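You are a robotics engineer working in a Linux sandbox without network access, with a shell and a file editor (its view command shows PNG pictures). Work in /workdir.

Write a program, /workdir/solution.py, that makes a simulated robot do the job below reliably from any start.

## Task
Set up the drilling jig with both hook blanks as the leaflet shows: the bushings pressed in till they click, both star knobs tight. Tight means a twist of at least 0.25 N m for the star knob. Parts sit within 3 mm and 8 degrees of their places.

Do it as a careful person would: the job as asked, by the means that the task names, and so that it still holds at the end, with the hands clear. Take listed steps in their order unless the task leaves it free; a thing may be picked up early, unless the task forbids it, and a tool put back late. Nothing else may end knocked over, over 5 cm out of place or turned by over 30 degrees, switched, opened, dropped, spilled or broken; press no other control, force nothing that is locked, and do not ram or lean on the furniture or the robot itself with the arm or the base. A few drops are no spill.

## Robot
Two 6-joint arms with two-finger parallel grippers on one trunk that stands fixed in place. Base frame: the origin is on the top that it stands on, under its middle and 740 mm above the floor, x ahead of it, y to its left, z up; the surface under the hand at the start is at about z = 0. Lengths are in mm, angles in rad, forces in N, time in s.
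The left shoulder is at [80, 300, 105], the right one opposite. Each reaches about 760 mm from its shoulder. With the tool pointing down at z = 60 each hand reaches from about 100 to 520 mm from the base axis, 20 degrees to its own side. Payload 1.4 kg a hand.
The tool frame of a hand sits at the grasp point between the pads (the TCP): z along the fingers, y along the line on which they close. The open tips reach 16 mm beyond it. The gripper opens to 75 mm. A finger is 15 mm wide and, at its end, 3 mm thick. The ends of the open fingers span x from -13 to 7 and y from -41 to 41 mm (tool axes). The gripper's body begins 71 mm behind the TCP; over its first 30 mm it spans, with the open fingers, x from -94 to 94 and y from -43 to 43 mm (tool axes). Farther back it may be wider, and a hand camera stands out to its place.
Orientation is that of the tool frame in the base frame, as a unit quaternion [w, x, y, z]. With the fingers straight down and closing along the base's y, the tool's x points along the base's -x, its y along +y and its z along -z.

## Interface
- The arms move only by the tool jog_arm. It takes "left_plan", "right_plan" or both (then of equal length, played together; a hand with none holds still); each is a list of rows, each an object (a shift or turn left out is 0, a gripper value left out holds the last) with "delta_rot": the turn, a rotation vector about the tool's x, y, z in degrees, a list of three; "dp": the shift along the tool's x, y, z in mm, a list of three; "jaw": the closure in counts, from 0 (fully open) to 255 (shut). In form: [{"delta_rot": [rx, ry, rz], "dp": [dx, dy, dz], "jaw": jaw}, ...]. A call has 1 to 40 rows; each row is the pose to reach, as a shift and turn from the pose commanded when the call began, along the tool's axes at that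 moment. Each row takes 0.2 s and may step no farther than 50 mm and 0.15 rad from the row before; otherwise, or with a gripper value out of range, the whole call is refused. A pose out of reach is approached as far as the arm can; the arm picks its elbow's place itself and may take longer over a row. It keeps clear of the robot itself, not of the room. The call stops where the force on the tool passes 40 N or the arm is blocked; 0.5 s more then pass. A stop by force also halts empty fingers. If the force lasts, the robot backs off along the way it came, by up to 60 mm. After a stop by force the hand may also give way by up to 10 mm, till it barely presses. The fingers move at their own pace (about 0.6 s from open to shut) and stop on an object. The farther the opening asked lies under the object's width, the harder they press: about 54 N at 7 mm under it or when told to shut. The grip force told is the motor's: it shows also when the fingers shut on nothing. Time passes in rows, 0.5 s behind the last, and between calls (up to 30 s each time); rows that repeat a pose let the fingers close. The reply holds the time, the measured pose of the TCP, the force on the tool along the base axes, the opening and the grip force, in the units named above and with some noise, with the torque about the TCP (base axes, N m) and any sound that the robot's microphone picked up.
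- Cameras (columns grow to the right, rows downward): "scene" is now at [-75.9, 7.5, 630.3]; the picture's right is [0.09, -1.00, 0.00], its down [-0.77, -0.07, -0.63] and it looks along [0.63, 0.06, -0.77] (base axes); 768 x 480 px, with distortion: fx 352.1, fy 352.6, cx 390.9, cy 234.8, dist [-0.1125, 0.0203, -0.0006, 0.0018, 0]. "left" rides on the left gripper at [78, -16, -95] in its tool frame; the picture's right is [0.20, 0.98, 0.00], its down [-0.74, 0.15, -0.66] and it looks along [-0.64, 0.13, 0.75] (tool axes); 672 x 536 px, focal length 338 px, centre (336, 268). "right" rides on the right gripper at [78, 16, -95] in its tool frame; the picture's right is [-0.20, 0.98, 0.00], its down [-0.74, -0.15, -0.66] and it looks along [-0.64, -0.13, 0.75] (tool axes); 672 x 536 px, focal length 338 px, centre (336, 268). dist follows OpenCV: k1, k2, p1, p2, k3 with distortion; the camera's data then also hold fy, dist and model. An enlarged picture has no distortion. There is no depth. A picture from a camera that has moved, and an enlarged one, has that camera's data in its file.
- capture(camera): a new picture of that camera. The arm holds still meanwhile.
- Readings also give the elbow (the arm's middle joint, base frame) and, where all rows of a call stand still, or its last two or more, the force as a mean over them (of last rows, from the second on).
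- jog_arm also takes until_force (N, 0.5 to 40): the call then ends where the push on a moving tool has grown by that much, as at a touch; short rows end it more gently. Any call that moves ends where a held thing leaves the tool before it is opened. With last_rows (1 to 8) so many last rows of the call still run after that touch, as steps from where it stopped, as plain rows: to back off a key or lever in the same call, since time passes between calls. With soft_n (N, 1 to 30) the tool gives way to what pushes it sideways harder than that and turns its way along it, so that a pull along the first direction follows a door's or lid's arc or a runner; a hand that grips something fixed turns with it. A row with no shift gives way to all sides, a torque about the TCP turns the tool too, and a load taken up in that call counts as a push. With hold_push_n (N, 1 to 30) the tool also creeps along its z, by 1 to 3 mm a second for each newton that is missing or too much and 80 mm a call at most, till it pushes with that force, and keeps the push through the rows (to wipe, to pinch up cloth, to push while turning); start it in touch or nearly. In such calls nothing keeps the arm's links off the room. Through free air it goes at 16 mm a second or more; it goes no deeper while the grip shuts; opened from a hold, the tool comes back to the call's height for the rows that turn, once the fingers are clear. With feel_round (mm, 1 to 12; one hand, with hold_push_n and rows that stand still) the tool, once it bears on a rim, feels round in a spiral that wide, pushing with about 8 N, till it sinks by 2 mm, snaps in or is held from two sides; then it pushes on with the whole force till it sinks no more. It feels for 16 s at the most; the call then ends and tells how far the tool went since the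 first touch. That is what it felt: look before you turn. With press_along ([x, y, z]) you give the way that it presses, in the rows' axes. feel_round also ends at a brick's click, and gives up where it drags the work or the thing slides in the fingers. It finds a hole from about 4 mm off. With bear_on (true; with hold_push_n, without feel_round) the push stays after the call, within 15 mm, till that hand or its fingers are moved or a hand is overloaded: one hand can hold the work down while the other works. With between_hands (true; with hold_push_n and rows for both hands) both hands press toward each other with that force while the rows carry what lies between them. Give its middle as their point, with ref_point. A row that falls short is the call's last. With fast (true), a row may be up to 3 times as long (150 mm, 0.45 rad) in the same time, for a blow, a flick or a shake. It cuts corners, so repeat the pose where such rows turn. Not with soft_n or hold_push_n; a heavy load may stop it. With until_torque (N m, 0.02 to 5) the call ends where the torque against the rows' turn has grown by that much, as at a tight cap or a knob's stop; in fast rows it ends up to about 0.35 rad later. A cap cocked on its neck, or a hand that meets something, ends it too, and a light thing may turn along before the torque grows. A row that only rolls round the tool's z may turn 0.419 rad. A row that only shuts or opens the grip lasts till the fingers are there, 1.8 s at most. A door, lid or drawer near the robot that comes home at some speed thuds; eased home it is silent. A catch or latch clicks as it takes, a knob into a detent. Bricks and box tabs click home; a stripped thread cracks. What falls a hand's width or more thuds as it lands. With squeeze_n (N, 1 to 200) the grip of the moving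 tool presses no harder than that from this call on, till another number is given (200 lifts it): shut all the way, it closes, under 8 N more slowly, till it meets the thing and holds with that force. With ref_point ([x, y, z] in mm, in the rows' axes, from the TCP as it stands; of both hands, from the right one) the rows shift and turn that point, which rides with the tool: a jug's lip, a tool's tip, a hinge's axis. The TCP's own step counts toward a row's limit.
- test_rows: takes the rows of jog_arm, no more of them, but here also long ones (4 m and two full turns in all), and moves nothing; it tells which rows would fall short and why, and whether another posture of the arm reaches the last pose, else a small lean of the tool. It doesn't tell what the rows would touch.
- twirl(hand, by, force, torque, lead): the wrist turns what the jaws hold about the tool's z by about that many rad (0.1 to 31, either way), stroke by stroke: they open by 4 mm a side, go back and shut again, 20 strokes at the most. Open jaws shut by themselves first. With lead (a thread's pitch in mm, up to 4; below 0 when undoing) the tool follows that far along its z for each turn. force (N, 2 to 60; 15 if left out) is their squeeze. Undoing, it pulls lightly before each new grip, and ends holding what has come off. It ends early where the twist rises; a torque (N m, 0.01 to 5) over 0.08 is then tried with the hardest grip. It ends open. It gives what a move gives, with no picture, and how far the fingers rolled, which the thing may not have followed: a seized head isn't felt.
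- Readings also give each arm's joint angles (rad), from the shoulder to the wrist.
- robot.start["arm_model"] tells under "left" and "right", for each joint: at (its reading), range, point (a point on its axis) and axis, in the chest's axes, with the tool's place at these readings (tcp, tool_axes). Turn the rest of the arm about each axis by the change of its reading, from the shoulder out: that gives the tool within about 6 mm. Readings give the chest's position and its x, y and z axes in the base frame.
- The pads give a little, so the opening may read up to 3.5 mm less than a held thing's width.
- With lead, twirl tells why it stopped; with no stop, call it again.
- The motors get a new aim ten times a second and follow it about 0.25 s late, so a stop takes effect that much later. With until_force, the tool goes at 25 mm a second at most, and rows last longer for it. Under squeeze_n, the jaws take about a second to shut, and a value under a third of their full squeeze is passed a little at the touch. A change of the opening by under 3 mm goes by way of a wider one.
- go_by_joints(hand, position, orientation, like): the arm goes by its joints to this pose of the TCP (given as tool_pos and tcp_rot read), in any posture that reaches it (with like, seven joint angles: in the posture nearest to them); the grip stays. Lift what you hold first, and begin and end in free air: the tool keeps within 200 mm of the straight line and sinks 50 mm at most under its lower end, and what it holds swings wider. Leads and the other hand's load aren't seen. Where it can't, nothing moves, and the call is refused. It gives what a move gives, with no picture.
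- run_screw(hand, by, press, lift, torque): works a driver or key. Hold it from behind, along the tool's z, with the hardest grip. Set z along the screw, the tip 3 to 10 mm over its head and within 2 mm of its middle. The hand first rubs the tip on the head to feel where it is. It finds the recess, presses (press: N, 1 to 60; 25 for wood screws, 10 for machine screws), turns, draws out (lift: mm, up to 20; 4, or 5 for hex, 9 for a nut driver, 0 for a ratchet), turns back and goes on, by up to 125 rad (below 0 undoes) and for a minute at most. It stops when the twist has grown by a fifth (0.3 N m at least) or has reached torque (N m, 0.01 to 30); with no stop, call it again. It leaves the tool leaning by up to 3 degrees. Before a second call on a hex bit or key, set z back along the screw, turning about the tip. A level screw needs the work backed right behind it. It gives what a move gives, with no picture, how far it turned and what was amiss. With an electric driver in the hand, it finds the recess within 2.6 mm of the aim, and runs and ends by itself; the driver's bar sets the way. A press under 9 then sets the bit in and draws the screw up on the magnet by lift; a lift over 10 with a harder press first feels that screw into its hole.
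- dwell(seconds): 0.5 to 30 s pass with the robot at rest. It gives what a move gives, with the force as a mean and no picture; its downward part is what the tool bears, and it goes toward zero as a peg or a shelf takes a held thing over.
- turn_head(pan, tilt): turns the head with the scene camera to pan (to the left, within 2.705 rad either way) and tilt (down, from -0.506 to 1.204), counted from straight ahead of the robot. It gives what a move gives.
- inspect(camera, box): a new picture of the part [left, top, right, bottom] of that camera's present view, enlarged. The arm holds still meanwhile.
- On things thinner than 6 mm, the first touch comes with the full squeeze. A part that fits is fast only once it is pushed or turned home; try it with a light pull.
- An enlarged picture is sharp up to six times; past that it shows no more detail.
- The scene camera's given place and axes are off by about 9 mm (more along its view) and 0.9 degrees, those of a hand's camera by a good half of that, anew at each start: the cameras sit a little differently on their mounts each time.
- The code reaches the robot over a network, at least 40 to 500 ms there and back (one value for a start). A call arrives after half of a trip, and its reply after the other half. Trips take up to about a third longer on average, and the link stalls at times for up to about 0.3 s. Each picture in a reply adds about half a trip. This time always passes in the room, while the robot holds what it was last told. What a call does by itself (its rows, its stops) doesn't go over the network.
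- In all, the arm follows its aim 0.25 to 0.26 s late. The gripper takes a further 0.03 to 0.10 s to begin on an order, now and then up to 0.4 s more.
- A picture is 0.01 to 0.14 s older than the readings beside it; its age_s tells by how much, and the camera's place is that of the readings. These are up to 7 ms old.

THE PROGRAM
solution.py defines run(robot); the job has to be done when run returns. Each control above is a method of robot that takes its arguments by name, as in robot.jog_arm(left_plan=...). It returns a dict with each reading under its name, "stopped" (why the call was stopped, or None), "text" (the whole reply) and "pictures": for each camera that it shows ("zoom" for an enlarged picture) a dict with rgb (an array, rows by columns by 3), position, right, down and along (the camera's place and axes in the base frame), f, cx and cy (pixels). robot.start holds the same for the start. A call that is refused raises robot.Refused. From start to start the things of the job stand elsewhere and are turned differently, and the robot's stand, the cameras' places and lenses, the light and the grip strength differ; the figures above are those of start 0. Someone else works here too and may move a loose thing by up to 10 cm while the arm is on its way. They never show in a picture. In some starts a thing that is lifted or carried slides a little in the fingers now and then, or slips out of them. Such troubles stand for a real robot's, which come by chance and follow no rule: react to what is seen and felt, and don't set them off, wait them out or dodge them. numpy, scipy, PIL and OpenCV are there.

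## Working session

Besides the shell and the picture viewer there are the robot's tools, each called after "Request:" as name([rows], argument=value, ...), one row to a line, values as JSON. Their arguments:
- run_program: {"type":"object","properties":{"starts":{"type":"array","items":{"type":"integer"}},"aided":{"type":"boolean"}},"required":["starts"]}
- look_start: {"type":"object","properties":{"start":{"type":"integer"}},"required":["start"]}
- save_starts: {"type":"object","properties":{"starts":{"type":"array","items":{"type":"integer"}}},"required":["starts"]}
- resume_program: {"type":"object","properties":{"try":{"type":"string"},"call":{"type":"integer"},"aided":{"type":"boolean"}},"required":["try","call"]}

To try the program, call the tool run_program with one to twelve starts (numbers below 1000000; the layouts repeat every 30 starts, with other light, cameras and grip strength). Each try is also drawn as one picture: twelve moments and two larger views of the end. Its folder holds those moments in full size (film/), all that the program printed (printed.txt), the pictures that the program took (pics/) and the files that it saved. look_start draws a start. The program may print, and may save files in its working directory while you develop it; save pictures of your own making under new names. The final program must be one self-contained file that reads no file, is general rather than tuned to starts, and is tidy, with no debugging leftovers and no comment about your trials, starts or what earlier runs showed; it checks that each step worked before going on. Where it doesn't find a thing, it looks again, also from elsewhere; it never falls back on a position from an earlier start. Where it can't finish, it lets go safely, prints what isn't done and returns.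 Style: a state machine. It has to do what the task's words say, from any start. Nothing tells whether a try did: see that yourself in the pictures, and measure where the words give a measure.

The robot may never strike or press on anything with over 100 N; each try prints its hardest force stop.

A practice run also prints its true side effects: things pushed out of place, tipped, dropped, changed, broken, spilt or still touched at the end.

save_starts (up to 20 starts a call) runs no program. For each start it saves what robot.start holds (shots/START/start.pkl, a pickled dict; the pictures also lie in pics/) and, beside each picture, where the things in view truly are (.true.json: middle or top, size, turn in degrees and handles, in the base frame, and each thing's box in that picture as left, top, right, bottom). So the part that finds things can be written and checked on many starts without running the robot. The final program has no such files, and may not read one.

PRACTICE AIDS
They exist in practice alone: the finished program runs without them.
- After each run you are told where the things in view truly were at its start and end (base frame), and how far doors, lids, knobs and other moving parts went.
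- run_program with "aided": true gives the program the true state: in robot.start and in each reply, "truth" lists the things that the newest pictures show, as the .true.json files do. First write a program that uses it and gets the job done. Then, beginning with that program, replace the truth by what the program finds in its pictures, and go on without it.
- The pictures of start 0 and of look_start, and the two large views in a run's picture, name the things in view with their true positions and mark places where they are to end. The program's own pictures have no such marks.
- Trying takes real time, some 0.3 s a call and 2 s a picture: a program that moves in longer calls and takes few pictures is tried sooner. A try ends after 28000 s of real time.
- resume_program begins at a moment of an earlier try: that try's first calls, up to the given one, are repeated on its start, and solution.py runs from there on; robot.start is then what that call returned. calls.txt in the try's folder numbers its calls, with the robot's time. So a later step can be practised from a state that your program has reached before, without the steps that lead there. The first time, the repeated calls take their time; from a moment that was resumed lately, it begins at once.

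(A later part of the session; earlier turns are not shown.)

```bash
cd /workdir; cat src/f_arm.py src/g_plan.py
```

```text
# ---------------------------------------------------------------------------
# The arms: their kinematics, the errors of their readings, and their moves
# ---------------------------------------------------------------------------

LOWER = np.array([-2.583, -1.536, 0.5, -1.536, 0.035, -2.059])
UPPER = np.array([3.019, 2.059, 3.054, 1.536, 3.107, 2.059])
PARKED = np.array([0, -0.45, 1.2, 0, 90 * DEG, 0])
UPPER_ARM, FOREARM, FOREARM_RISE, KNUCKLE = 264.0, 245.0, 60.0, 74.0
WRIST_TO_TOOL = shift(-44, 0, -166.3) @ turn(Y, 180 * DEG)
FOREARM_POINTS = lattice((100, -40, -10), (285, 40, 95), 60)
KNUCKLE_POINTS = lattice((-40, -40, -105), (40, 40, 0), 55)
# The robot keeps these spheres of the hand (centre, radius) off these upright axes (x, y, top).
HAND_SPHERES = np.array([(-35, 0, -56, 137), (91, -17, -86, 76)], float)
TRUNK_AXES = np.array([(60, 300, 75), (60, -300, 75), (0, 0, 50)], float)
ROW_SHIFT, ROW_TURN = 44.0, 0.132

# Margins (sideways, below) for the fingertips, the fingers and all that is bulkier.
TIGHT = ((2, 0.8), (4, 2.5), (8, 5))
EASY = ((6, 0.8), (10, 5), (20, 14))
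WIDE = ((14, 14), (14, 14), (20, 16))


def links(side, q):
    """The frames of the upper arm, forearm, knuckle and tool, from the arm's pedestal."""
    q = np.moveaxis(q, -1, 0)
    shoulder = turn(Z, -side * q[0]) @ shift(20) @ turn(Y, q[1])
    elbow = shoulder @ shift(z=UPPER_ARM) @ turn(Y, q[2] - 90 * DEG)
    knuckle = elbow @ shift(FOREARM, 0, FOREARM_RISE) @ turn(Y, q[3] - 90 * DEG)
    wrist = knuckle @ shift(z=-KNUCKLE) @ turn(X, side * (q[4] - 90 * DEG)) @ turn(Z, side * q[5])
    return shoulder, elbow, knuckle, wrist @ WRIST_TO_TOOL


def joints_for(side, tool):
    """The inverse of links; a pose that is too far gives an elbow beyond its limit."""
    wrist = tool @ inv(WRIST_TO_TOOL)
    x, y, z = np.moveaxis(wrist[..., :3, 3], -1, 0)
    swing = np.arctan2(y, x)
    M = turn(Z, -swing) @ wrist
    pitch, spin = np.arctan2(M[..., 0, 2], M[..., 2, 2]), np.arctan2(M[..., 1, 0], M[..., 1, 1])
    roll = -np.arcsin(np.clip(M[..., 1, 2], -1, 1))
    out, up = np.hypot(x, y) - 20 + KNUCKLE * np.sin(pitch), z + KNUCKLE * np.cos(pitch)
    fore = math.hypot(FOREARM, FOREARM_RISE)
    bend = np.arccos(np.clip((out ** 2 + up ** 2 - UPPER_ARM ** 2 - fore ** 2) / (2 * UPPER_ARM * fore), -1, 1))
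    lift = np.arctan2(out, up) - np.arctan2(fore * np.sin(bend), UPPER_ARM + fore * np.cos(bend))
    elbow = bend + math.atan2(FOREARM_RISE, FOREARM)
    return np.stack([-side * swing, lift, elbow, pitch + math.pi - lift - elbow, 90 * DEG + side * roll, side * spin], -1)


def withdrawn(tool, rise):
    """The tool raised between its own pads, so that they slide past what they flank."""
    way = UP - tool[:3, 1] * tool[2, 1]
    return pose(way * rise / way[2]) @ tool


class Link:
    """Calls the robot and keeps its latest readings."""

    def __init__(self, robot):
        self.robot, self.readings = robot, dict(robot.start)
        self.clicks = self.pops = 0

    def call(self, control, **arguments):
        try:
            reply = getattr(self.robot, control)(**arguments)
        except self.robot.Refused as refusal:
            raise Trouble(f'{control} was refused: {refusal}') from refusal
        self.readings.update(reply)
        heard = str(reply.get('heard'))
        self.clicks += 'snap' in heard or 'click' in heard
        self.pops += 'pop' in heard
        return reply

    def capture(self, camera):
        return self.call('capture', camera=camera)['pictures'][camera]

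    def enlarge(self, camera, box):
        return self.call('inspect', camera=camera, box=[int(edge) for edge in box])['pictures']['zoom']


class Kinematics:
    """Where an arm's tool truly is, learnt from what its camera sees.

    The errors are a shift and a tilt of the pedestal and an offset of each joint.
    """

    DOUBT = np.r_[15, 15, 12, np.array([1.2, 1.2, 1.2, 0.5, 0.5, 2.8, 2.8, 2.8]) * DEG]
    SCATTER = np.repeat([0.7, 0.2 * DEG], 3)

    def __init__(self, side, site):
        self.side, self.site = side, site
        self.errors, self.covariance = np.zeros(11), np.diag(self.DOUBT ** 2)
        self.sightings = []

    def frames(self, q, errors=None):
        errors = self.errors if errors is None else errors
        return [self._pedestal(errors) @ T for T in links(self.side, q + errors[5:])]

    def joints(self, tool):
        return joints_for(self.side, inv(self._pedestal(self.errors)) @ tool) - self.errors[5:]

    def doubt(self, q):
        """The standard error of the tool's pose, in mm and degrees."""
        rates = self._rates(q[None], self.frames(q[None])[-1])[1][0]
        return np.sqrt(np.diag(rates @ self.covariance @ rates.T) + 2 * self.SCATTER ** 2) / np.repeat([1, DEG], 3)

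    def learn(self, q, tool, information):
        weight = information @ inv(np.eye(6) + np.diag(self.SCATTER ** 2) @ information)
        self.sightings = [s for s in self.sightings if np.abs(s[0] - q).max() > 0.08] + [(q, tool, weight)]
        joints, tools, weights = map(np.array, zip(*self.sightings))
        for attempt in range(5):
            misses, rates = self._rates(joints, tools)
            outlying = np.einsum('ni,nij,nj->n', misses, weights, misses) / 20 if attempt > 1 else np.zeros(len(joints))
            trusted = weights / (1 + outlying)[:, None, None]
            self.covariance = inv(np.einsum('nia,nij,njb->ab', rates, trusted, rates) + np.diag(self.DOUBT ** -2))
            slope = np.einsum('nia,nij,nj->a', rates, trusted, misses) + self.errors / self.DOUBT ** 2
            self.errors = self.errors - self.covariance @ slope

    def _pedestal(self, errors):
        return self.site @ pose(errors[:3], rot_matrix((*errors[3:5], 0)))

    def _rates(self, joints, tools):
        def misses(errors):
            T = self.frames(joints, errors)[-1]
            return np.hstack([T[:, :3, 3] - tools[:, :3, 3], rot_vector(T @ inv(tools))])

        now = misses(self.errors)
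        return now, np.stack([(misses(self.errors + 1e-5 * step) - now) / 1e-5 for step in np.eye(11)], -1)


class Arm:
    def __init__(self, link, name, side):
        self.link, self.name, self.side = link, name, side
        self.stand = shift(60, 300 * side, 105)
        self.model = Kinematics(side, self.stand)
        right, along = np.array([0.2028 * side, 0.9792, 0]), np.array([-0.643, 0.1332 * side, 0.7542])
        axes = Rotation.from_matrix(np.stack([right, np.cross(along, right), along], 1)).as_matrix()
        self.mount = pose((78, -16 * side, -95), axes)
        self.trim = np.eye(4)       # what the latest picture adds to the model, near where it was taken
        self.held, self.hold = None, None
        self.mishaps = []           # poses of the tool at which something went wrong

    # State

    @property
    def reading(self):
        rotation = Rotation.from_quat(np.roll(self.link.readings[f'{self.name}_tcp_rot'], -1)).as_matrix()
        return inv(self.stand) @ pose(self.link.readings[f'{self.name}_tool_pos'], rotation)

    @property
    def joints(self):
        return joints_for(self.side, self.reading)

    @property
    def tool(self):
        return self.model.frames(self.joints)[-1] @ self.trim

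    @property
    def width(self):
        return self.link.readings[f'{self.name}_gripper_width']

    @property
    def twist(self):
        return abs(self.link.readings[f'{self.name}_torque'][Z])

    def solve(self, tool):
        return self.model.joints(tool @ inv(self.trim))

    def slack(self, q):
        """How far the tightest joint is from its limit, both as it is read and as it truly stands."""
        offsets = self.model.errors[5:]
        return np.minimum(q + np.minimum(offsets, 0) - LOWER, UPPER - q - np.maximum(offsets, 0)).min(-1)

    def sighted(self, tool, information):
        self.model.learn(self.joints, tool, information)
        self.trim = inv(self.model.frames(self.joints)[-1]) @ tool

    def hand_bodies(self):
        fingers = {f'finger {s}': (FINGERS[s, s == self.side], self.tool @ shift(y=s * self.width / 2)) for s in BOTH}
        return {**fingers, 'finger root': (PALM, self.tool)}

    def limb_bodies(self, count=len(LIMBS)):
        return {f'{self.name} limb {k}': body for k, body in enumerate(zip(LIMBS[:count], self.model.frames(self.joints)))}

    def room(self, terrain, q, opening, margins, load=None):
        """By how much the arm clears the terrain and the robot's own body in each of these postures."""
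        _, elbow, knuckle, tool = self.model.frames(q)
        tool = tool @ self.trim
        groups = [*zip([tool] * 3, hand_points(self.side, opening), margins),
                  (elbow, FOREARM_POINTS, margins[2]), (knuckle, KNUCKLE_POINTS, margins[2])]
        if load is not None:
            groups.append((tool, load, margins[0]))
        rooms = [terrain.room(apply(T, points), *margin) for T, points, margin in groups]
        return np.min([*rooms, self.body_room(q) - margins[0][0]], 0)

    def body_room(self, q):
        """How far the hand is from where the robot would hold it back from its trunk."""
        centres = apply(self.stand @ links(self.side, q)[-1], HAND_SPHERES[:, :3] * (1, self.side, 1))[..., None, :]
        aside, over = norm(centres[..., :2] - TRUNK_AXES[:, :2], axis=-1), np.maximum(centres[..., Z] - TRUNK_AXES[:, Z], 0)
        return (np.hypot(aside, over) - HAND_SPHERES[:, 3:]).min((-1, -2))

    # Moves

    def jog(self, postures, jaw=None, may_touch=False, **guards):
        """Run through the postures, one row each. Tells whether the call was stopped."""
        origin, targets = self.reading, links(self.side, np.reshape(postures, (-1, 6)))[-1]
        while len(targets):
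            steps = inv(origin) @ targets[:40]
            count = np.argmax(np.r_[gap(steps, np.eye(4))[1] > 2.9, True])
            rows = [{'dp': T[:3, 3].tolist(), 'delta_rot': (rot_vector(T) / DEG).tolist()} for T in steps[:count]]
            if jaw is not None:
                rows[0]['jaw'] = round(255 * (1 - jaw / FULL_OPENING))
            reply = self.link.call('jog_arm', **{f'{self.name}_plan': rows}, **guards)
            if self.held:
                self.held.pose = self.tool @ self.hold
            if 'out of reach' in reply['text']:
                raise Trouble(f'the {self.name} arm fell short')
            if reply['stopped']:
                if not may_touch:
                    raise Trouble(f'the {self.name} arm was stopped: {reply["stopped"]}')
                return True
            origin, targets = targets[count - 1], targets[count:]
        return False

    def glide(self, *goals, pace=30.0, **options):
        """Move the tool in straight lines, by at most so many mm a row."""
        tools = [self.tool]
        for goal in goals:
            distance, angle = gap(tools[-1], goal)
            tools.extend(between(tools[-1], goal, max(1, math.ceil(max(distance / pace, angle / 0.1)))))
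        postures = self.solve(np.array(tools[1:]))
        if self.slack(postures).min() < min(0.012, self.slack(self.joints) - 0.005):
            raise NoWay(f'the {self.name} arm cannot reach there')
        return self.jog(postures, **options)

    def rise(self, height, **options):
        """Raise the tool between its own pads, leaning it no more than the joints' limits ask."""
        goal = withdrawn(self.tool, height)
        leans = sorted(lattice((-0.4, -0.4, -0.08), (0.4, 0.4, 0.08), 0.04), key=norm)
        goals = (about(goal[:3, 3], lean) @ goal for lean in leans)
        self.glide(next((T for T in goals if self.slack(self.solve(T)) > 0.03), goal), **options)

    def settle(self, goal, within=0.4):
        """Make up for what friction has kept the arm short of its goal."""
        distance, angle = gap(self.tool, goal)
        if distance > within or angle > within * DEG:
            self.glide(goal)

    def press(self, force, postures):
        """Bear straight down while running through the postures."""
        self.jog(postures, may_touch=True, hold_push_n=force, press_along=(-self.tool[2, :3]).tolist())

    def spiral(self, centre, radius, rounds, swing=0.0):
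        """Postures that circle in to a pose, swinging to and fro about the upright if asked.

        They leave each joint in the middle of its friction and backlash.
        """
        radii = np.linspace(radius, 0.5, 6 * rounds)
        offsets = radii[:, None] * np.tile(ring(circle(1, count=6), 0), (rounds, 1))
        swings = swing * radii / radius * np.sin(np.arange(len(radii)) * 90 * DEG)
        tools = [about(centre[:3, 3], UP * angle, offset) @ centre for angle, offset in zip(swings, offsets)]
        return self.solve(np.array([*tools, centre]))

    def set_jaw(self, opening, **options):
        self.jog([self.joints], jaw=opening, **options)

    def above(self, tool, rise):
        postures = self.postures_above(tool, rise)
        if not len(postures):
            raise NoWay(f'the {self.name} arm cannot reach there')
        return postures[0]

    def postures_above(self, tool, rise):
        """Reachable postures that much higher than the pose, the least changed first."""
        inward = (self.model.site[:3, 3] - tool[:3, 3]) * (1, 1, 0)
        inward /= norm(inward)
        changes = sorted(((lean, pull) for lean in (0, 8, 16, 24, 34, 46, -12, -24) for pull in (0, 30, 80, -40)),
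                         key=lambda change: abs(change[0]) / 10 + abs(change[1]) / 20)
        q = self.solve(np.array([about(tool[:3, 3], np.cross(UP, inward) * lean * DEG, inward * pull + UP * rise) @ tool
                                 for lean, pull in changes]))
        return q[(self.slack(q) > 0.06) & (self.body_room(q) > 4)]

    def travel(self, goal, terrain, jaw=None):
        """Go to a posture, over whatever lies on the way."""
        opening = max(self.width, jaw or 0)
        load = apply(self.hold, self.held.kind.bulk) if self.held else None

        def room(a, b, margins):
            return self.room(terrain, np.linspace(a, b, 2 + int(np.abs(a - b).max() / 0.015)), opening, margins, load)

        def ways_up(q):
            tool, ways = self.model.frames(q)[-1] @ self.trim, [q]
            floor = min(room(q, q, TIGHT)[0], 0) - 0.5
            for height in (110, 135, 165, 200, 250, 300):
                if height > tool[2, 3] + 10:
                    ways += [via for via in self.postures_above(tool, height - tool[2, 3])[:6] if room(q, via, TIGHT).min() > floor][:2]
            return ways

        start = self.joints
        ends = ways_up(goal)
        routes = [(start, up, *corner, down, goal) for up in ways_up(start) for down in ends
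                  for corner in ([], [np.r_[down[0], up[1:]]], [np.r_[up[0], down[1:]]])]
        for route in sorted(routes, key=lambda way: np.sum(np.abs(np.diff(way, axis=0)).max(1) ** 0.9)):
            if all(room(a, b, WIDE).min() > 0 for a, b in zip(route[1:-2], route[2:-1])):
                return self.follow(route[1:], jaw=jaw)
        raise NoWay(f'the {self.name} arm finds no clear way')

    def follow(self, route, **options):
        """Move the joints evenly from each posture of the route to the next."""
        postures = [self.joints]
        for q in route:
            tools = links(self.side, np.linspace(postures[-1], q, 21))[-1]
            distance, angle = gap(tools[:-1], tools[1:])
            count = math.ceil(20 * max(distance.max() / ROW_SHIFT, angle.max() / ROW_TURN) - 0.01)
            postures.extend(np.linspace(postures[-1], q, count + 1)[1:])
        if np.abs(route[-1] - postures[0]).max() > 0.3:
            self.trim = np.eye(4)
        self.jog(postures[1:] or postures, **options)


# ---------------------------------------------------------------------------
# Planning: which arm takes a part by which grip, and where it is put down on
# the way if no single grip brings it to its seat
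# ---------------------------------------------------------------------------

@dataclass
class Transfer:
    arm: Arm
    grip: Grip
    pick: np.ndarray    # poses of the tool
    put: np.ndarray
    final: bool
    skew: float         # by how much the shutting fingers have to turn the part square

    @property
    def opening(self):
        return self.grip.pinch.opening(self.skew)


class Planner:
    RELAY_COST = 12.0
    SKEWS = np.array([0, 15, -15, 30, -30]) * DEG

    def __init__(self, world, arms, part, seat):
        self.arms, self.part, self.kind = arms, part, part.kind
        self.terrain = world.terrain(without=part)
        self.tools = np.array([grip.tool for grip in self.kind.grips])
        self.costs = np.array([grip.cost for grip in self.kind.grips])
        fit = np.array([not grip.pinch.cost and -grip.tool[2, 2] > math.cos(31 * DEG) for grip in self.kind.grips])
        costs, self.puts = self.holds(shift(z=seat.let_go) @ world.seat_pose(seat), seat.entry + 6 - seat.let_go)
        self.onward = np.where(fit, costs, math.inf)
        self.final = np.isfinite(self.onward)
        self.has_relays = False

    def holds(self, T, rise=None, skew=0.0):
        """For each arm and grip: what it costs to hold the part at T and a little higher, and the tool's pose."""
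        rise = rise or self.kind.clearance(T)
        tools = (T @ self.kind.twins)[:, None] @ (self.tools @ turn(Z, skew))
        openings = np.array([grip.pinch.opening(skew) for grip in self.kind.grips])
        steep, askew = -tools[..., 2, 2], np.abs(tools[..., 2, 1])
        usable = (steep > 0.6) & (askew < 0.55) & ((openings < FULL_OPENING) | (skew == 0))
        upright = np.where(usable, self.costs + 9 * (1 - steep) + 12 * askew ** 2, math.inf)
        costs = np.array([upright] * len(self.arms))
        for arm, cost in zip(self.arms, costs):
            for opening in np.unique(openings):
                live = np.isfinite(cost) & (openings == opening)
                cost[live] += self.strain(arm, tools[live], rise, opening)
        twin, grips = costs.argmin(1), np.arange(len(self.tools))
        return costs.min(1), tools[twin, grips]

    def strain(self, arm, tools, rise, opening):
        q = arm.solve(tools)
        higher = arm.solve(shift(z=rise) @ tools)
        free, clear = (np.minimum(measure(q), measure(higher)) for measure in (arm.slack, arm.body_room))
        cost = 3 * np.maximum(1 - free / 0.3, 0) ** 2 + 2 * np.maximum(12 - clear, 0) + 0.05 * np.abs(q[:, 5])
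        cost[(free < 0.07) | (clear < 3)] = math.inf
        for mishap in arm.mishaps:
            distance, angle = gap(tools, mishap)
            cost += 8 * np.exp(-(distance / 40) ** 2 - (angle / (20 * DEG)) ** 2)
        for margins, penalty in ((TIGHT, math.inf), (EASY, 2.0)):
            live = np.isfinite(cost)
            cost[live] += np.where(arm.room(self.terrain, q[live], opening, margins) < 0, penalty, 0)
        return cost

    def pointing(self, point, distance, opening, leans):
        """The arm and the pose of its tool that best point the fingers at a point from a distance."""
        leaned = turn(Y, math.pi + np.array(leans) * DEG) @ shift(z=-distance)
        tools = (pose(point) @ turn(Z, LEANS[::2])[:, None] @ leaned).reshape(-1, 4, 4)
        costs = np.array([self.strain(arm, tools, 25, opening) for arm in self.arms]) + 20 * (1 + tools[:, 2, 2])
        if not np.isfinite(costs).any():
            raise NoWay(f'no hand can get over the {self.kind.name}')
        arm, best = np.unravel_index(costs.argmin(), costs.shape)
        return self.arms[arm], tools[best]

    def resting_places(self):
        """Poses on free, level ground in which the part would stay."""
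        upright = self.part.pose[2, 2] > 0.3
        for x, y in lattice((-200, -330), (100, 330), 55):
            for number, rest in enumerate(self.kind.rests[:1] if upright else self.kind.rests):
                for yaw in [0] if self.kind.round and number == 0 else range(0, 360, 30):
                    T = shift(x, y) @ turn(Z, yaw * DEG) @ rest
                    ground = self.terrain.height(apply(T, self.kind.bulk * (0.6 if self.kind.long else 1.2))).min()
                    if ground < BOARD_TOP + 1 and self.terrain.height(apply(T, self.kind.bulk), 18).max() < ground + 1:
                        yield shift(z=ground - self.kind.lowest(T)) @ T

    def add_relays(self):
        """Work back from the seat, through the resting places, to the cost of going on with each grip."""
        self.has_relays = True
        holds = [self.holds(T) for T in self.resting_places()]
        if not holds:
            return
        picks, tools = map(np.array, zip(*holds))
        # A part that is let go a little askew still falls into its resting pose.
        index = np.arange(len(self.tools)).reshape(-1, len(LEANS))
        near = np.array([np.roll(index, steps, 1).ravel() for steps in (0, 1, -1, 2, -2)])
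        options = picks[:, :, near] + np.array([0, 2, 2, 4, 4])[:, None]
        puts, leaned = options.min(2), near[options.argmin(2), np.arange(len(self.tools))]
        for _ in range(3):
            totals = puts + (picks + self.onward).min((1, 2))[:, None, None] + self.RELAY_COST
            for arm, grip in np.argwhere(totals.min(0) < self.onward):
                place = totals[:, arm, grip].argmin()
                self.onward[arm, grip], self.final[arm, grip] = totals[place, arm, grip], False
                self.puts[arm, grip] = tools[place, arm, leaned[place, arm, grip]]

    def transfer(self, earlier=None, loyalty=0.0):
        """The best next transfer, if there is any. Changing an earlier choice costs up to the loyalty."""
        costs, picks = map(np.array, zip(*(self.holds(self.part.pose, skew=skew) for skew in self.SKEWS)))
        costs += 55 * np.abs(self.SKEWS)[:, None, None]
        if earlier:
            same = np.array([arm is earlier.arm for arm in self.arms])[:, None]
            costs += loyalty * np.where(same, np.minimum(gap(picks, earlier.pick)[1], 0.6), 1)
        if (costs + self.onward).min() > self.RELAY_COST + 2 and not self.has_relays:
            self.add_relays()
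        costs += self.onward
        if not np.isfinite(costs).any():
            return None
        skew, arm, grip = best = np.unravel_index(costs.argmin(), costs.shape)
        return Transfer(self.arms[arm], self.kind.grips[grip], picks[best], self.puts[arm, grip],
                        bool(self.final[arm, grip]), self.SKEWS[skew])

    def way_out(self, transfer):
        """The transfer, changed so that it ends with the held part put down nearby, or where it came from."""
        arm, kind = transfer.arm, self.kind
        tools = np.array([T @ kind.twins @ inv(arm.hold) for T in self.resting_places()]).reshape(-1, 4, 4)
        tools = tools[tools[:, 2, 2] < -0.5]
        distance, angle = gap(tools, arm.tool)
        costs = self.strain(arm, shift(z=2) @ tools, 30, transfer.opening) + distance / 100 + angle
        put = tools[costs.argmin()] if np.isfinite(costs).any() else transfer.pick
        return Transfer(arm, transfer.grip, transfer.pick, put, False, transfer.skew)


STROKE_STEP = 7.5 * DEG
KNOB_OPENING = 54.0


def plan_stroke(arms, terrain, knob):
    """The arm and the grips, in the knob's frame, of the longest clockwise stroke. Earlier arms are preferred."""
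    yaws = turn(Z, -np.arange(96) * STROKE_STEP)
    best, merit = None, 3
    for rank, arm in enumerate(arms):
        for grip in (grip for grip in KNOB.grips if grip.cost == 0 and -grip.tool[2, 2] > 0.9):
            q = arm.solve(knob @ yaws @ grip.tool)
            free = (arm.slack(q) > 0.08) & (arm.room(terrain, q, KNOB_OPENING, EASY) > 0)
            for start, end in np.flatnonzero(np.diff(np.r_[0, free, 0])).reshape(-1, 2):
                worth = end - start - 8 * rank - 30 * abs(grip.tool[2, 0])
                if worth > merit:
                    best, merit = (arm, (yaws @ grip.tool)[start:end]), worth
    if not best:
        raise Trouble('no arm can turn the knob')
    return best
```

```bash
cd /workdir; cat src/h_find.py src/i_sight.py
```

```text
# ---------------------------------------------------------------------------
# Finding things whose place is not yet known
# ---------------------------------------------------------------------------

LARGE_SURFACES = [MATERIALS.index(name) for name in ('table', 'board', 'base')]
SCREENS = [MATERIALS.index(name) for name in ('unknown', 'robot', 'finger', 'paper')]


def find_board(view):
    """The rough pose of the board, from the green patches that fit within its size."""
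    redness = cv2.blur(tones(view.rgb)[..., 1], (3, 3))
    green = cv2.morphologyEx((redness < np.median(redness) - 0.11).astype(np.uint8), cv2.MORPH_OPEN, np.ones((3, 3)))
    outlines = cv2.findContours(green, cv2.RETR_EXTERNAL, cv2.CHAIN_APPROX_SIMPLE)[0]
    points = np.zeros((0, 2), np.float32)
    for outline in sorted(outlines, key=cv2.contourArea, reverse=True)[:6]:
        more = np.vstack([points, view.on_plane(outline[:, 0], BOARD_TOP)[:, :2]]).astype(np.float32)
        if np.all(np.sort(cv2.minAreaRect(more)[1]) < np.add(BOARD_SIZE, 45)):
            points = more
    if not len(points):
        raise Trouble('the build board is not in view')
    middle, _, angle = cv2.minAreaRect(points)
    return shift(*middle) @ turn(Z, ((angle + 45) % 90 - 45) * DEG)


def find_leaflet(view, bodies):
    """The pose of the leaflet, which stands somewhere behind the board."""
    guesses = [shift(167, y) for y in range(-160, 161, 40)]
    fits = [align([view], {**bodies, 'leaflet': (LEAFLET, T)}, ['leaflet'], T[:3, 3], (8, 16, 0.1, 0.1, 0.1, 3))
            for T in guesses]
    fit, guess = max(zip(fits, guesses), key=lambda pair: pair[0].support)
    if fit.support < 0.6:
        raise Trouble('the leaflet is not in view')
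    return fit.move @ guess


def evened_tones(view, material):
    """The tones of a view, less its colour cast and the slow changes of light across it."""
    tone = tones(view.rgb)
    v, u = np.nonzero(np.isin(material[::6, ::6], LARGE_SURFACES))
    if len(u) < 200:
        return tone
    excess = tone[6 * v, 6 * u] - COLOURS[material[6 * v, 6 * u], :3]
    tone, excess = tone - np.median(excess, 0), excess - np.median(excess, 0)

    def powers(u, v):
        u, v = np.broadcast_arrays(2 * u / view.width - 1, 2 * v / view.height - 1)
        return np.stack([u * 0 + 1, u, v, u * u, u * v, v * v], -1).astype(np.float32)

    terms, light = powers(6 * u, 6 * v), np.zeros((6, 3))
    for _ in range(4):
        weight = 1 / (1 + np.sum(((excess - terms @ light) / (0.12, 0.05, 0.05)) ** 2, 1, keepdims=True)) ** 2
        light = np.linalg.solve(terms.T @ (weight * terms) + 10 * np.eye(6), terms.T @ (weight * excess))
    return tone - powers(np.arange(view.width), np.arange(view.height)[:, None]) @ light.astype(np.float32)


@dataclass
class Find:
    pose: np.ndarray
    score: float        # how sure it is that there is such a part
    merit: float        # how well this attitude explains the picture


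class Finder:
    """Finds the loose parts of one kind that a view shows in front of the given bodies."""

    def __init__(self, view, kind, bodies, terrain):
        self.view, self.kind, self.bodies, self.terrain = view, kind, bodies, terrain
        drawing = Drawing(view, bodies)
        material = drawing.materials[drawing.face]
        tone = evened_tones(view, material)
        play = np.ones((2 * round(2 * view.f * np.median(drawing.nearness)) + 3,) * 2, np.uint8)
        rivals = 0.3 * np.max([likeness(tone, MATERIALS.index(other.material)) for other in KINDS if other is not kind], 0)
        for number in np.setdiff1d(material, SCREENS):
            near = cv2.dilate((material == number).astype(np.uint8), play) > 0
            rivals[near] = np.maximum(rivals[near], likeness(tone[near], number))
        self.open = cv2.dilate(np.isin(material, SCREENS).astype(np.uint8), play) == 0
        # From -1 to 1 for each pixel: whether it suits the part rather than anything else that may be there.
        odds = (likeness(tone, MATERIALS.index(kind.material)) + 0.02) / (rivals + 0.02)
        self.clues = (np.clip(np.log(odds), -1, 1) * self.open).astype(np.float32)

    def finds(self, expected=None, within=math.inf):
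        """All the parts in view, or within reach of an expected pose, the surest first."""
        blobs = cv2.morphologyEx((self.clues > 0.4).astype(np.uint8), cv2.MORPH_OPEN, np.ones((3, 3)))
        _, labels, stats, middles = cv2.connectedComponentsWithStats(blobs)
        finds = []
        for k in 1 + np.argsort(-stats[1:, cv2.CC_STAT_AREA])[:8]:
            place = self.ground(middles[k])
            area = stats[k, cv2.CC_STAT_AREA] * (self.view.project(place)[1] / self.view.f) ** 2
            fresh = all(norm(find.pose[:3, 3] - place) > 0.8 * self.kind.radius for find in finds)
            if fresh and area > 0.12 * self.kind.area and (expected is None or norm(place - expected[:3, 3]) < within):
                guesses = self.guesses(place, 2 if self.kind.long else 6) + ([] if expected is None else [expected])
                tries = [self.fitted(T @ spin, labels == k) for T in guesses for spin in self.kind.spins]
                finds.append(max(tries, key=lambda find: find.merit * (1.1 if self.agree(find.pose, expected) else 1)))
        return sorted(finds, key=lambda find: -find.score)

    def agree(self, T, expected):
        return expected is not None and gap(self.kind.nearest_twin(expected, T), T)[1] < 20 * DEG

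    def ground(self, uv):
        """The middle of a part that lies on the terrain behind a pixel."""
        levels = np.arange(70.0, -1, -1)
        points = np.array([self.view.on_plane(uv, z + self.kind.size[Z] / 2) for z in levels])
        return points[np.argmax((levels <= self.terrain.height(points, -6) + 0.5) | (levels == 0))]

    def guesses(self, place, count):
        """The few unlike poses near a place whose silhouettes cover the most clues."""
        view, kind = self.view, self.kind
        middle, depth = view.project(place)
        reach = 1.25 * kind.radius * view.f / depth
        scale, half = min(30 / reach, 1.0), round(min(30, reach))
        warp = np.column_stack([np.eye(2) * scale, 2 * half - middle * scale])
        patch = cv2.warpAffine(cv2.blur(self.clues, (int(1 / scale) | 1,) * 2), warp, (4 * half, 4 * half))
        ranked = []
        for attitude, odds in kind.attitudes:
            T = shift(*view.on_plane(middle, place[Z] - kind.size[Z] / 2 - kind.lowest(attitude))) @ attitude
            silhouette = np.zeros((2 * half, 2 * half), np.float32)
            for mark in kind.marks:
                uv = (view.project(apply(T, mark))[0] - middle) * scale + half
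                cv2.fillConvexPoly(silhouette, cv2.convexHull((16 * uv).astype(np.int32)), 1, shift=4)
            _, covered, _, spot = cv2.minMaxLoc(cv2.matchTemplate(patch, silhouette, cv2.TM_CCORR))
            T[:3, 3] = view.on_plane(middle + (np.array(spot) - half) / scale, T[2, 3])
            ranked.append((covered * odds, T))
        ranked = [T for _, T in sorted(ranked, key=lambda pair: -pair[0])]
        guesses = [T for side in BOTH for T in [T for T in ranked if side * T[2, 2] > 0.999][:1]]
        for T in ranked:
            if len(guesses) < count and all(gap(kind.nearest_twin(other, T), T)[1] > 35 * DEG for other in guesses):
                guesses.append(T)
        return guesses

    def fitted(self, T, blob):
        """The pose near T in which the part's edges meet the picture's, and how well it covers its blob."""
        kind = self.kind
        sigma = (7, 4, 4, 8, 4, 3) if kind.long else (2, 2, 2, 10, 10, 7)
        fit = align([self.view], {**self.bodies, 'part': (kind.shape, T)}, ['part'], T[:3, 3], sigma, T[:3, :3])
        T = fit.move @ T
        drawing = Drawing(self.view, {'part': (kind.shape, T)})
        drawn = (drawing.materials == MATERIALS.index(kind.material))[drawing.face] & self.open
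        agreement = np.sum(self.clues[drawn] + 1) / 2 / max(np.sum(drawn | blob), 1)
        whole = cv2.contourArea(cv2.convexHull(self.view.project(apply(T, np.vstack(kind.marks)))[0].astype(np.float32)))
        score = fit.support * agreement * min(2.5 * drawn.sum() / (whole + 1), 1)
        merit = math.sqrt(score) * self.resemblance(drawing, T, drawn | blob) * (1 if abs(T[2, 2]) > 0.98 else 0.93)
        return Find(self.rested(T), score, merit)

    def resemblance(self, drawing, T, region):
        """How well all edges of the drawn part, the inner ones too, correlate with the picture's in a region."""
        edges = Edges(drawing, {'part': (self.kind.shape, T)}, ['part'], 1)
        blur = max(0.45 * self.view.f / self.view.project(T[:3, 3])[1], 1.0)
        left, top, width, height = cv2.boundingRect(cv2.dilate(region.astype(np.uint8), np.ones((9, 9), np.uint8)))
        if not len(edges.uv) or not width:
            return 0.0
        box = np.s_[top:top + height, left:left + width]
        down, across = np.gradient(cv2.GaussianBlur(tones(self.view.rgb[box]), (0, 0), 0.4 * blur), axis=(0, 1))
        slope = (across + 1j * down) * blur
        seen = np.sum(slope ** 2, -1) / (np.sum(np.abs(slope) ** 2, -1) + 0.01)
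        drawn = np.zeros(self.open.shape, complex)
        u, v = np.round(edges.uv).astype(int).T
        drawn[v, u] = (edges.normal @ (1, 1j)) ** 2
        inside = (cv2.dilate(region[box].astype(np.uint8), np.ones((5, 5), np.uint8)) & self.open[box])[..., None]
        a, b = (cv2.GaussianBlur(np.dstack([field.real, field.imag]), (0, 0), k * blur) * inside for field, k in ((seen, 0.5), (drawn[box], 0.9)))
        return max(np.sum(a * b) / (norm(a) * norm(b) + 1e-9), 0.0)

    def rested(self, T):
        """Level a pose that is nearly level, and slide it along its line of sight till it rests on the terrain."""
        for axis in [Z] if self.kind.round else [Y, Z]:
            tilt = turn_onto(T[:3, axis], UP * np.sign(T[2, axis]))
            if norm(tilt) < (10 if self.kind.round else 5) * DEG and abs(T[Z, X]) * self.kind.radius < 4:
                T = about(T[:3, 3], tilt) @ T
        sight = T[:3, 3] - self.view.pose[:3, 3]
        moves = np.arange(-15, 15, 0.25)[:, None] * sight / sight[2]
        room = self.terrain.room(apply(T, self.kind.shape.points[::3]) + moves[:, None], -2, 0)
        return shift(*moves[np.argmin(np.abs(room))]) @ T


# ---------------------------------------------------------------------------
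# Looking
# ---------------------------------------------------------------------------

SCENE_SIZE = (768, 480)
FAINT, FAIR, SURE = 0.2, 0.42, 0.65     # scores of a find
SEEN = 0.5      # the least support with which a fit counts
BACKLASH = (2.5, 2.5, 2, 0.55, 0.55, 0.55)    # the least doubt of a hand's pose, in mm and degrees


class Sight:
    """Takes pictures and keeps the world and the arms' models true to them."""

    def __init__(self, link, world, arms):
        self.link, self.world, self.arms = link, world, arms
        self.wide = {}      # the latest whole view of each camera
        self.phantoms = []  # places where a closer look showed no part

    def bodies(self, arm=None, without=None):
        """All that an arm's camera, or else the scene camera, may show."""
        robot = {name: body for each in self.arms for name, body in each.limb_bodies(2 if each is arm else 4).items()}
        if arm and arm.held:
            arm.held.pose = arm.tool @ arm.hold
        return {**self.world.bodies(without), **robot, **(arm.hand_bodies() if arm else {})}

    def closer(self, camera, point, radius):
        """An enlarged picture of what lies within the radius of a point."""
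        view = self.wide[camera]
        middle, depth = view.project(point)
        size = np.array([view.width, view.height])
        half = size / 2 * np.clip(2 * radius * view.f / depth / view.height, 1 / 6, 1)
        middle = np.clip(middle, half, size - half)
        return View(self.link.enlarge(camera, (*(middle - half), *(middle + half))), view.pose)

    # The scene camera; the arms must be parked

    def locate_board(self, pan, tilt):
        """Fix the scene camera, the robot and the leaflet in the frame of the board."""
        self.link.call('turn_head', pan=pan, tilt=tilt)
        picture = self.link.enlarge('scene', (0, 0, *SCENE_SIZE))
        axes = Rotation.from_matrix(np.stack([picture['right'], picture['down'], picture['along']], 1))
        given = pose(picture['position'], axes.as_matrix())
        view = self.wide['scene'] = View(picture, given)
        view.pose = inv(find_board(view)) @ given
        fit = align([view], World().bodies(), ['board', 'fittings', 'base'], (0, 0, 0), (10, 10, 10, 1, 1, 1.5), riders=['table'])
        if fit.support < SEEN:
            raise Trouble('the build board is not in view')
        view.pose = inv(fit.move) @ view.pose
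        facing = turn(Z, heading(view.pose @ inv(given)))
        robot = pose((view.pose[:3, 3] - apply(facing, given[:3, 3])) * (1, 1, 0)) @ facing
        self.place_robot(robot)
        bodies, feet = self.bodies(), [f'{arm.name} foot' for arm in self.arms]
        fit = align([view], bodies, feet, robot[:3, 3], (8, 8, 0.01, 0.01, 0.01, 0.8), riders=set(bodies) - set(World().things))
        if fit.support > SEEN:
            self.place_robot(fit.move @ robot)
        self.world.add('leaflet', LEAFLET, find_leaflet(view, self.bodies(without=self.world.things.get('leaflet'))))

    def place_robot(self, T):
        self.world.add('post', POST, T)
        for arm in self.arms:
            arm.model.site = T @ arm.stand
            self.world.add(f'{arm.name} pedestal', PEDESTAL, arm.model.site)
            self.world.add(f'{arm.name} foot', FOOT, arm.model.site)

    def survey(self):
        """Find the loose parts anew. A part that was seen before and is hidden now is kept."""
        world = self.world
        ahead = apply(world.things['post'].pose, (310, 0, 0))[X]
        views = [self.closer('scene', np.array([ahead, y, BOARD_TOP]), 215) for y in (320, 0, -320)]
        earlier = world.loose()
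        for part in earlier:
            world.remove(part)
        for kind in KINDS:
            self.take_stock(views, kind)
        for part in earlier:
            if self.is_missing(part.kind, part.pose):
                world.add_part(part.kind, part.pose)

    def take_stock(self, views, kind, arm=None):
        """Add the missing parts of a kind that the views show, after a closer look at any doubtful one."""
        def finds(view, *near):
            return Finder(view, kind, self.bodies(arm), self.world.terrain()).finds(*near)

        def trust(find):
            return find.score - 0.12 * sum(norm(find.pose[:3, 3] - place) < 25 for place in self.phantoms)

        found = [find for view in views if self.world.missing(kind) for find in finds(view)]
        for find in sorted(found, key=trust, reverse=True):
            if trust(find) > FAINT and self.is_missing(kind, find.pose):
                if find.score < SURE:
                    view = self.closer(arm.name if arm else 'scene', find.pose[:3, 3], kind.radius + 25)
                    find = max([find, *finds(view, find.pose, kind.radius + 8)], key=trust)
                if trust(find) > FAIR:
                    self.world.add_part(kind, find.pose)

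    def is_missing(self, kind, T):
        """Whether a part at this pose is one that is needed and not known yet."""
        return self.world.missing(kind) and all(gap(part.pose, T)[0] > kind.size[Y] for part in self.world.loose(kind))

    # The cameras on the hands

    def capture(self, arm):
        self.wide[arm.name] = View(self.link.capture(arm.name), arm.tool @ arm.mount)
        return self.wide[arm.name]

    def close_up(self, arm, thing, margin=12):
        self.wide[arm.name].pose = arm.tool @ arm.mount
        return self.closer(arm.name, thing.pose[:3, 3], thing.kind.radius + margin)

    def locate_fingers(self, arm):
        """Find out how the camera sits on its hand."""
        view, bodies = self.capture(arm), arm.hand_bodies()
        fit = align([view], bodies, ['finger 1', 'finger -1'], view.pose[:3, 3], (5, 5, 5, 0.3, 0.3, 0.3), riders=bodies)
        if fit.support < SEEN:
            raise Trouble(f'the {arm.name} camera does not show its fingers')
        arm.mount = inv(fit.move @ arm.tool) @ view.pose

    def register(self, arm, view, doubt):
        """The fit of the board and the jig in a view from the hand, if it can be trusted."""
        fit = align([view], self.bodies(arm), self.world.landmarks(), arm.tool[:3, 3], doubt,
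                    riders=self.world.bodies(without=arm.held))
        return fit if fit.support > (0.62 if doubt[0] > 4 else SEEN) and fit.count > 80 else None

    def look(self, arm):
        """A picture from the hand, with the hand located by the board and the jig in it."""
        view = self.capture(arm)
        fit = self.register(arm, view, np.clip(arm.model.doubt(arm.joints), BACKLASH, (12, 12, 10, 3.5, 3.5, 3.5)))
        if fit:
            arm.sighted(inv(fit.move) @ arm.tool, fit.information)
            view.pose = arm.tool @ arm.mount
        return view

    def locate(self, arm, part):
        """Find a loose part from the hand that hovers near it; it may have been moved."""
        def find(view, within):
            finder = Finder(view, part.kind, self.bodies(arm, without=part), self.world.terrain(without=part))
            finds = [find for find in finder.finds(part.pose, within) if find.score > 0.75 * FAIR]
            part.pose = finds[0].pose if finds else part.pose
            return bool(finds)

        view = self.look(arm)
        seen = find(view, 140)
        if not part.kind.long:
            view = self.close_up(arm, part, 20)
            seen = find(view, part.kind.radius + 8)
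        if not (seen or self.refit(arm, view, part, (2, 2, 2, 5, 5, 4), least=0.7)):
            self.phantoms.append(part.pose[:3, 3])
            self.world.remove(part)
            raise Trouble(f'the {part.kind.name} is not where it was seen')

    def refit(self, arm, view, thing, sigma, axes=np.eye(3), riders=(), spins=(np.eye(4),), least=SEEN):
        """Move a thing to where the view shows it, if it does; it may have made any of the spins."""
        bodies, names = self.bodies(arm), [rider.name for rider in riders]
        fit, spin = max(((align([view], {**bodies, thing.name: (thing.shape, thing.pose @ spin)}, [thing.name],
                                thing.pose[:3, 3], sigma, axes, names), spin) for spin in spins), key=lambda pair: pair[0].support)
        if fit.support > least:
            thing.pose = thing.pose @ spin
            for moved in (thing, *riders):
                moved.pose = fit.move @ moved.pose
            if thing is arm.held:
                arm.hold = inv(arm.tool) @ thing.pose
        return fit.support > least

    def check_hold(self, arm):
        """Find out how the part lies in the fingers."""
        view = self.close_up(arm, arm.held)
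        for _ in range(4):
            before = arm.hold
            if not any(self.refit(arm, view, arm.held, sigma, arm.tool[:3, :3])
                       for sigma in ((2, 0.6, 1.5, 2, 3, 1.5), (6, 1, 5, 4, 12, 3))):
                raise Trouble(f'the {arm.held.kind.name} is not seen in the fingers')
            if gap(before, arm.hold)[0] < 0.8:
                break

    def borne_pose(self, arm):
        """Where the held part is while it bears on something, so that the arm yields unseen by its readings."""
        view = self.capture(arm)
        fit = self.register(arm, view, BACKLASH)
        self.refit(arm, view, arm.held, (0.7, 0.3, 0.7, 1, 2, 0.5), arm.tool[:3, :3])
        return (inv(fit.move) if fit else np.eye(4)) @ arm.held.pose
```

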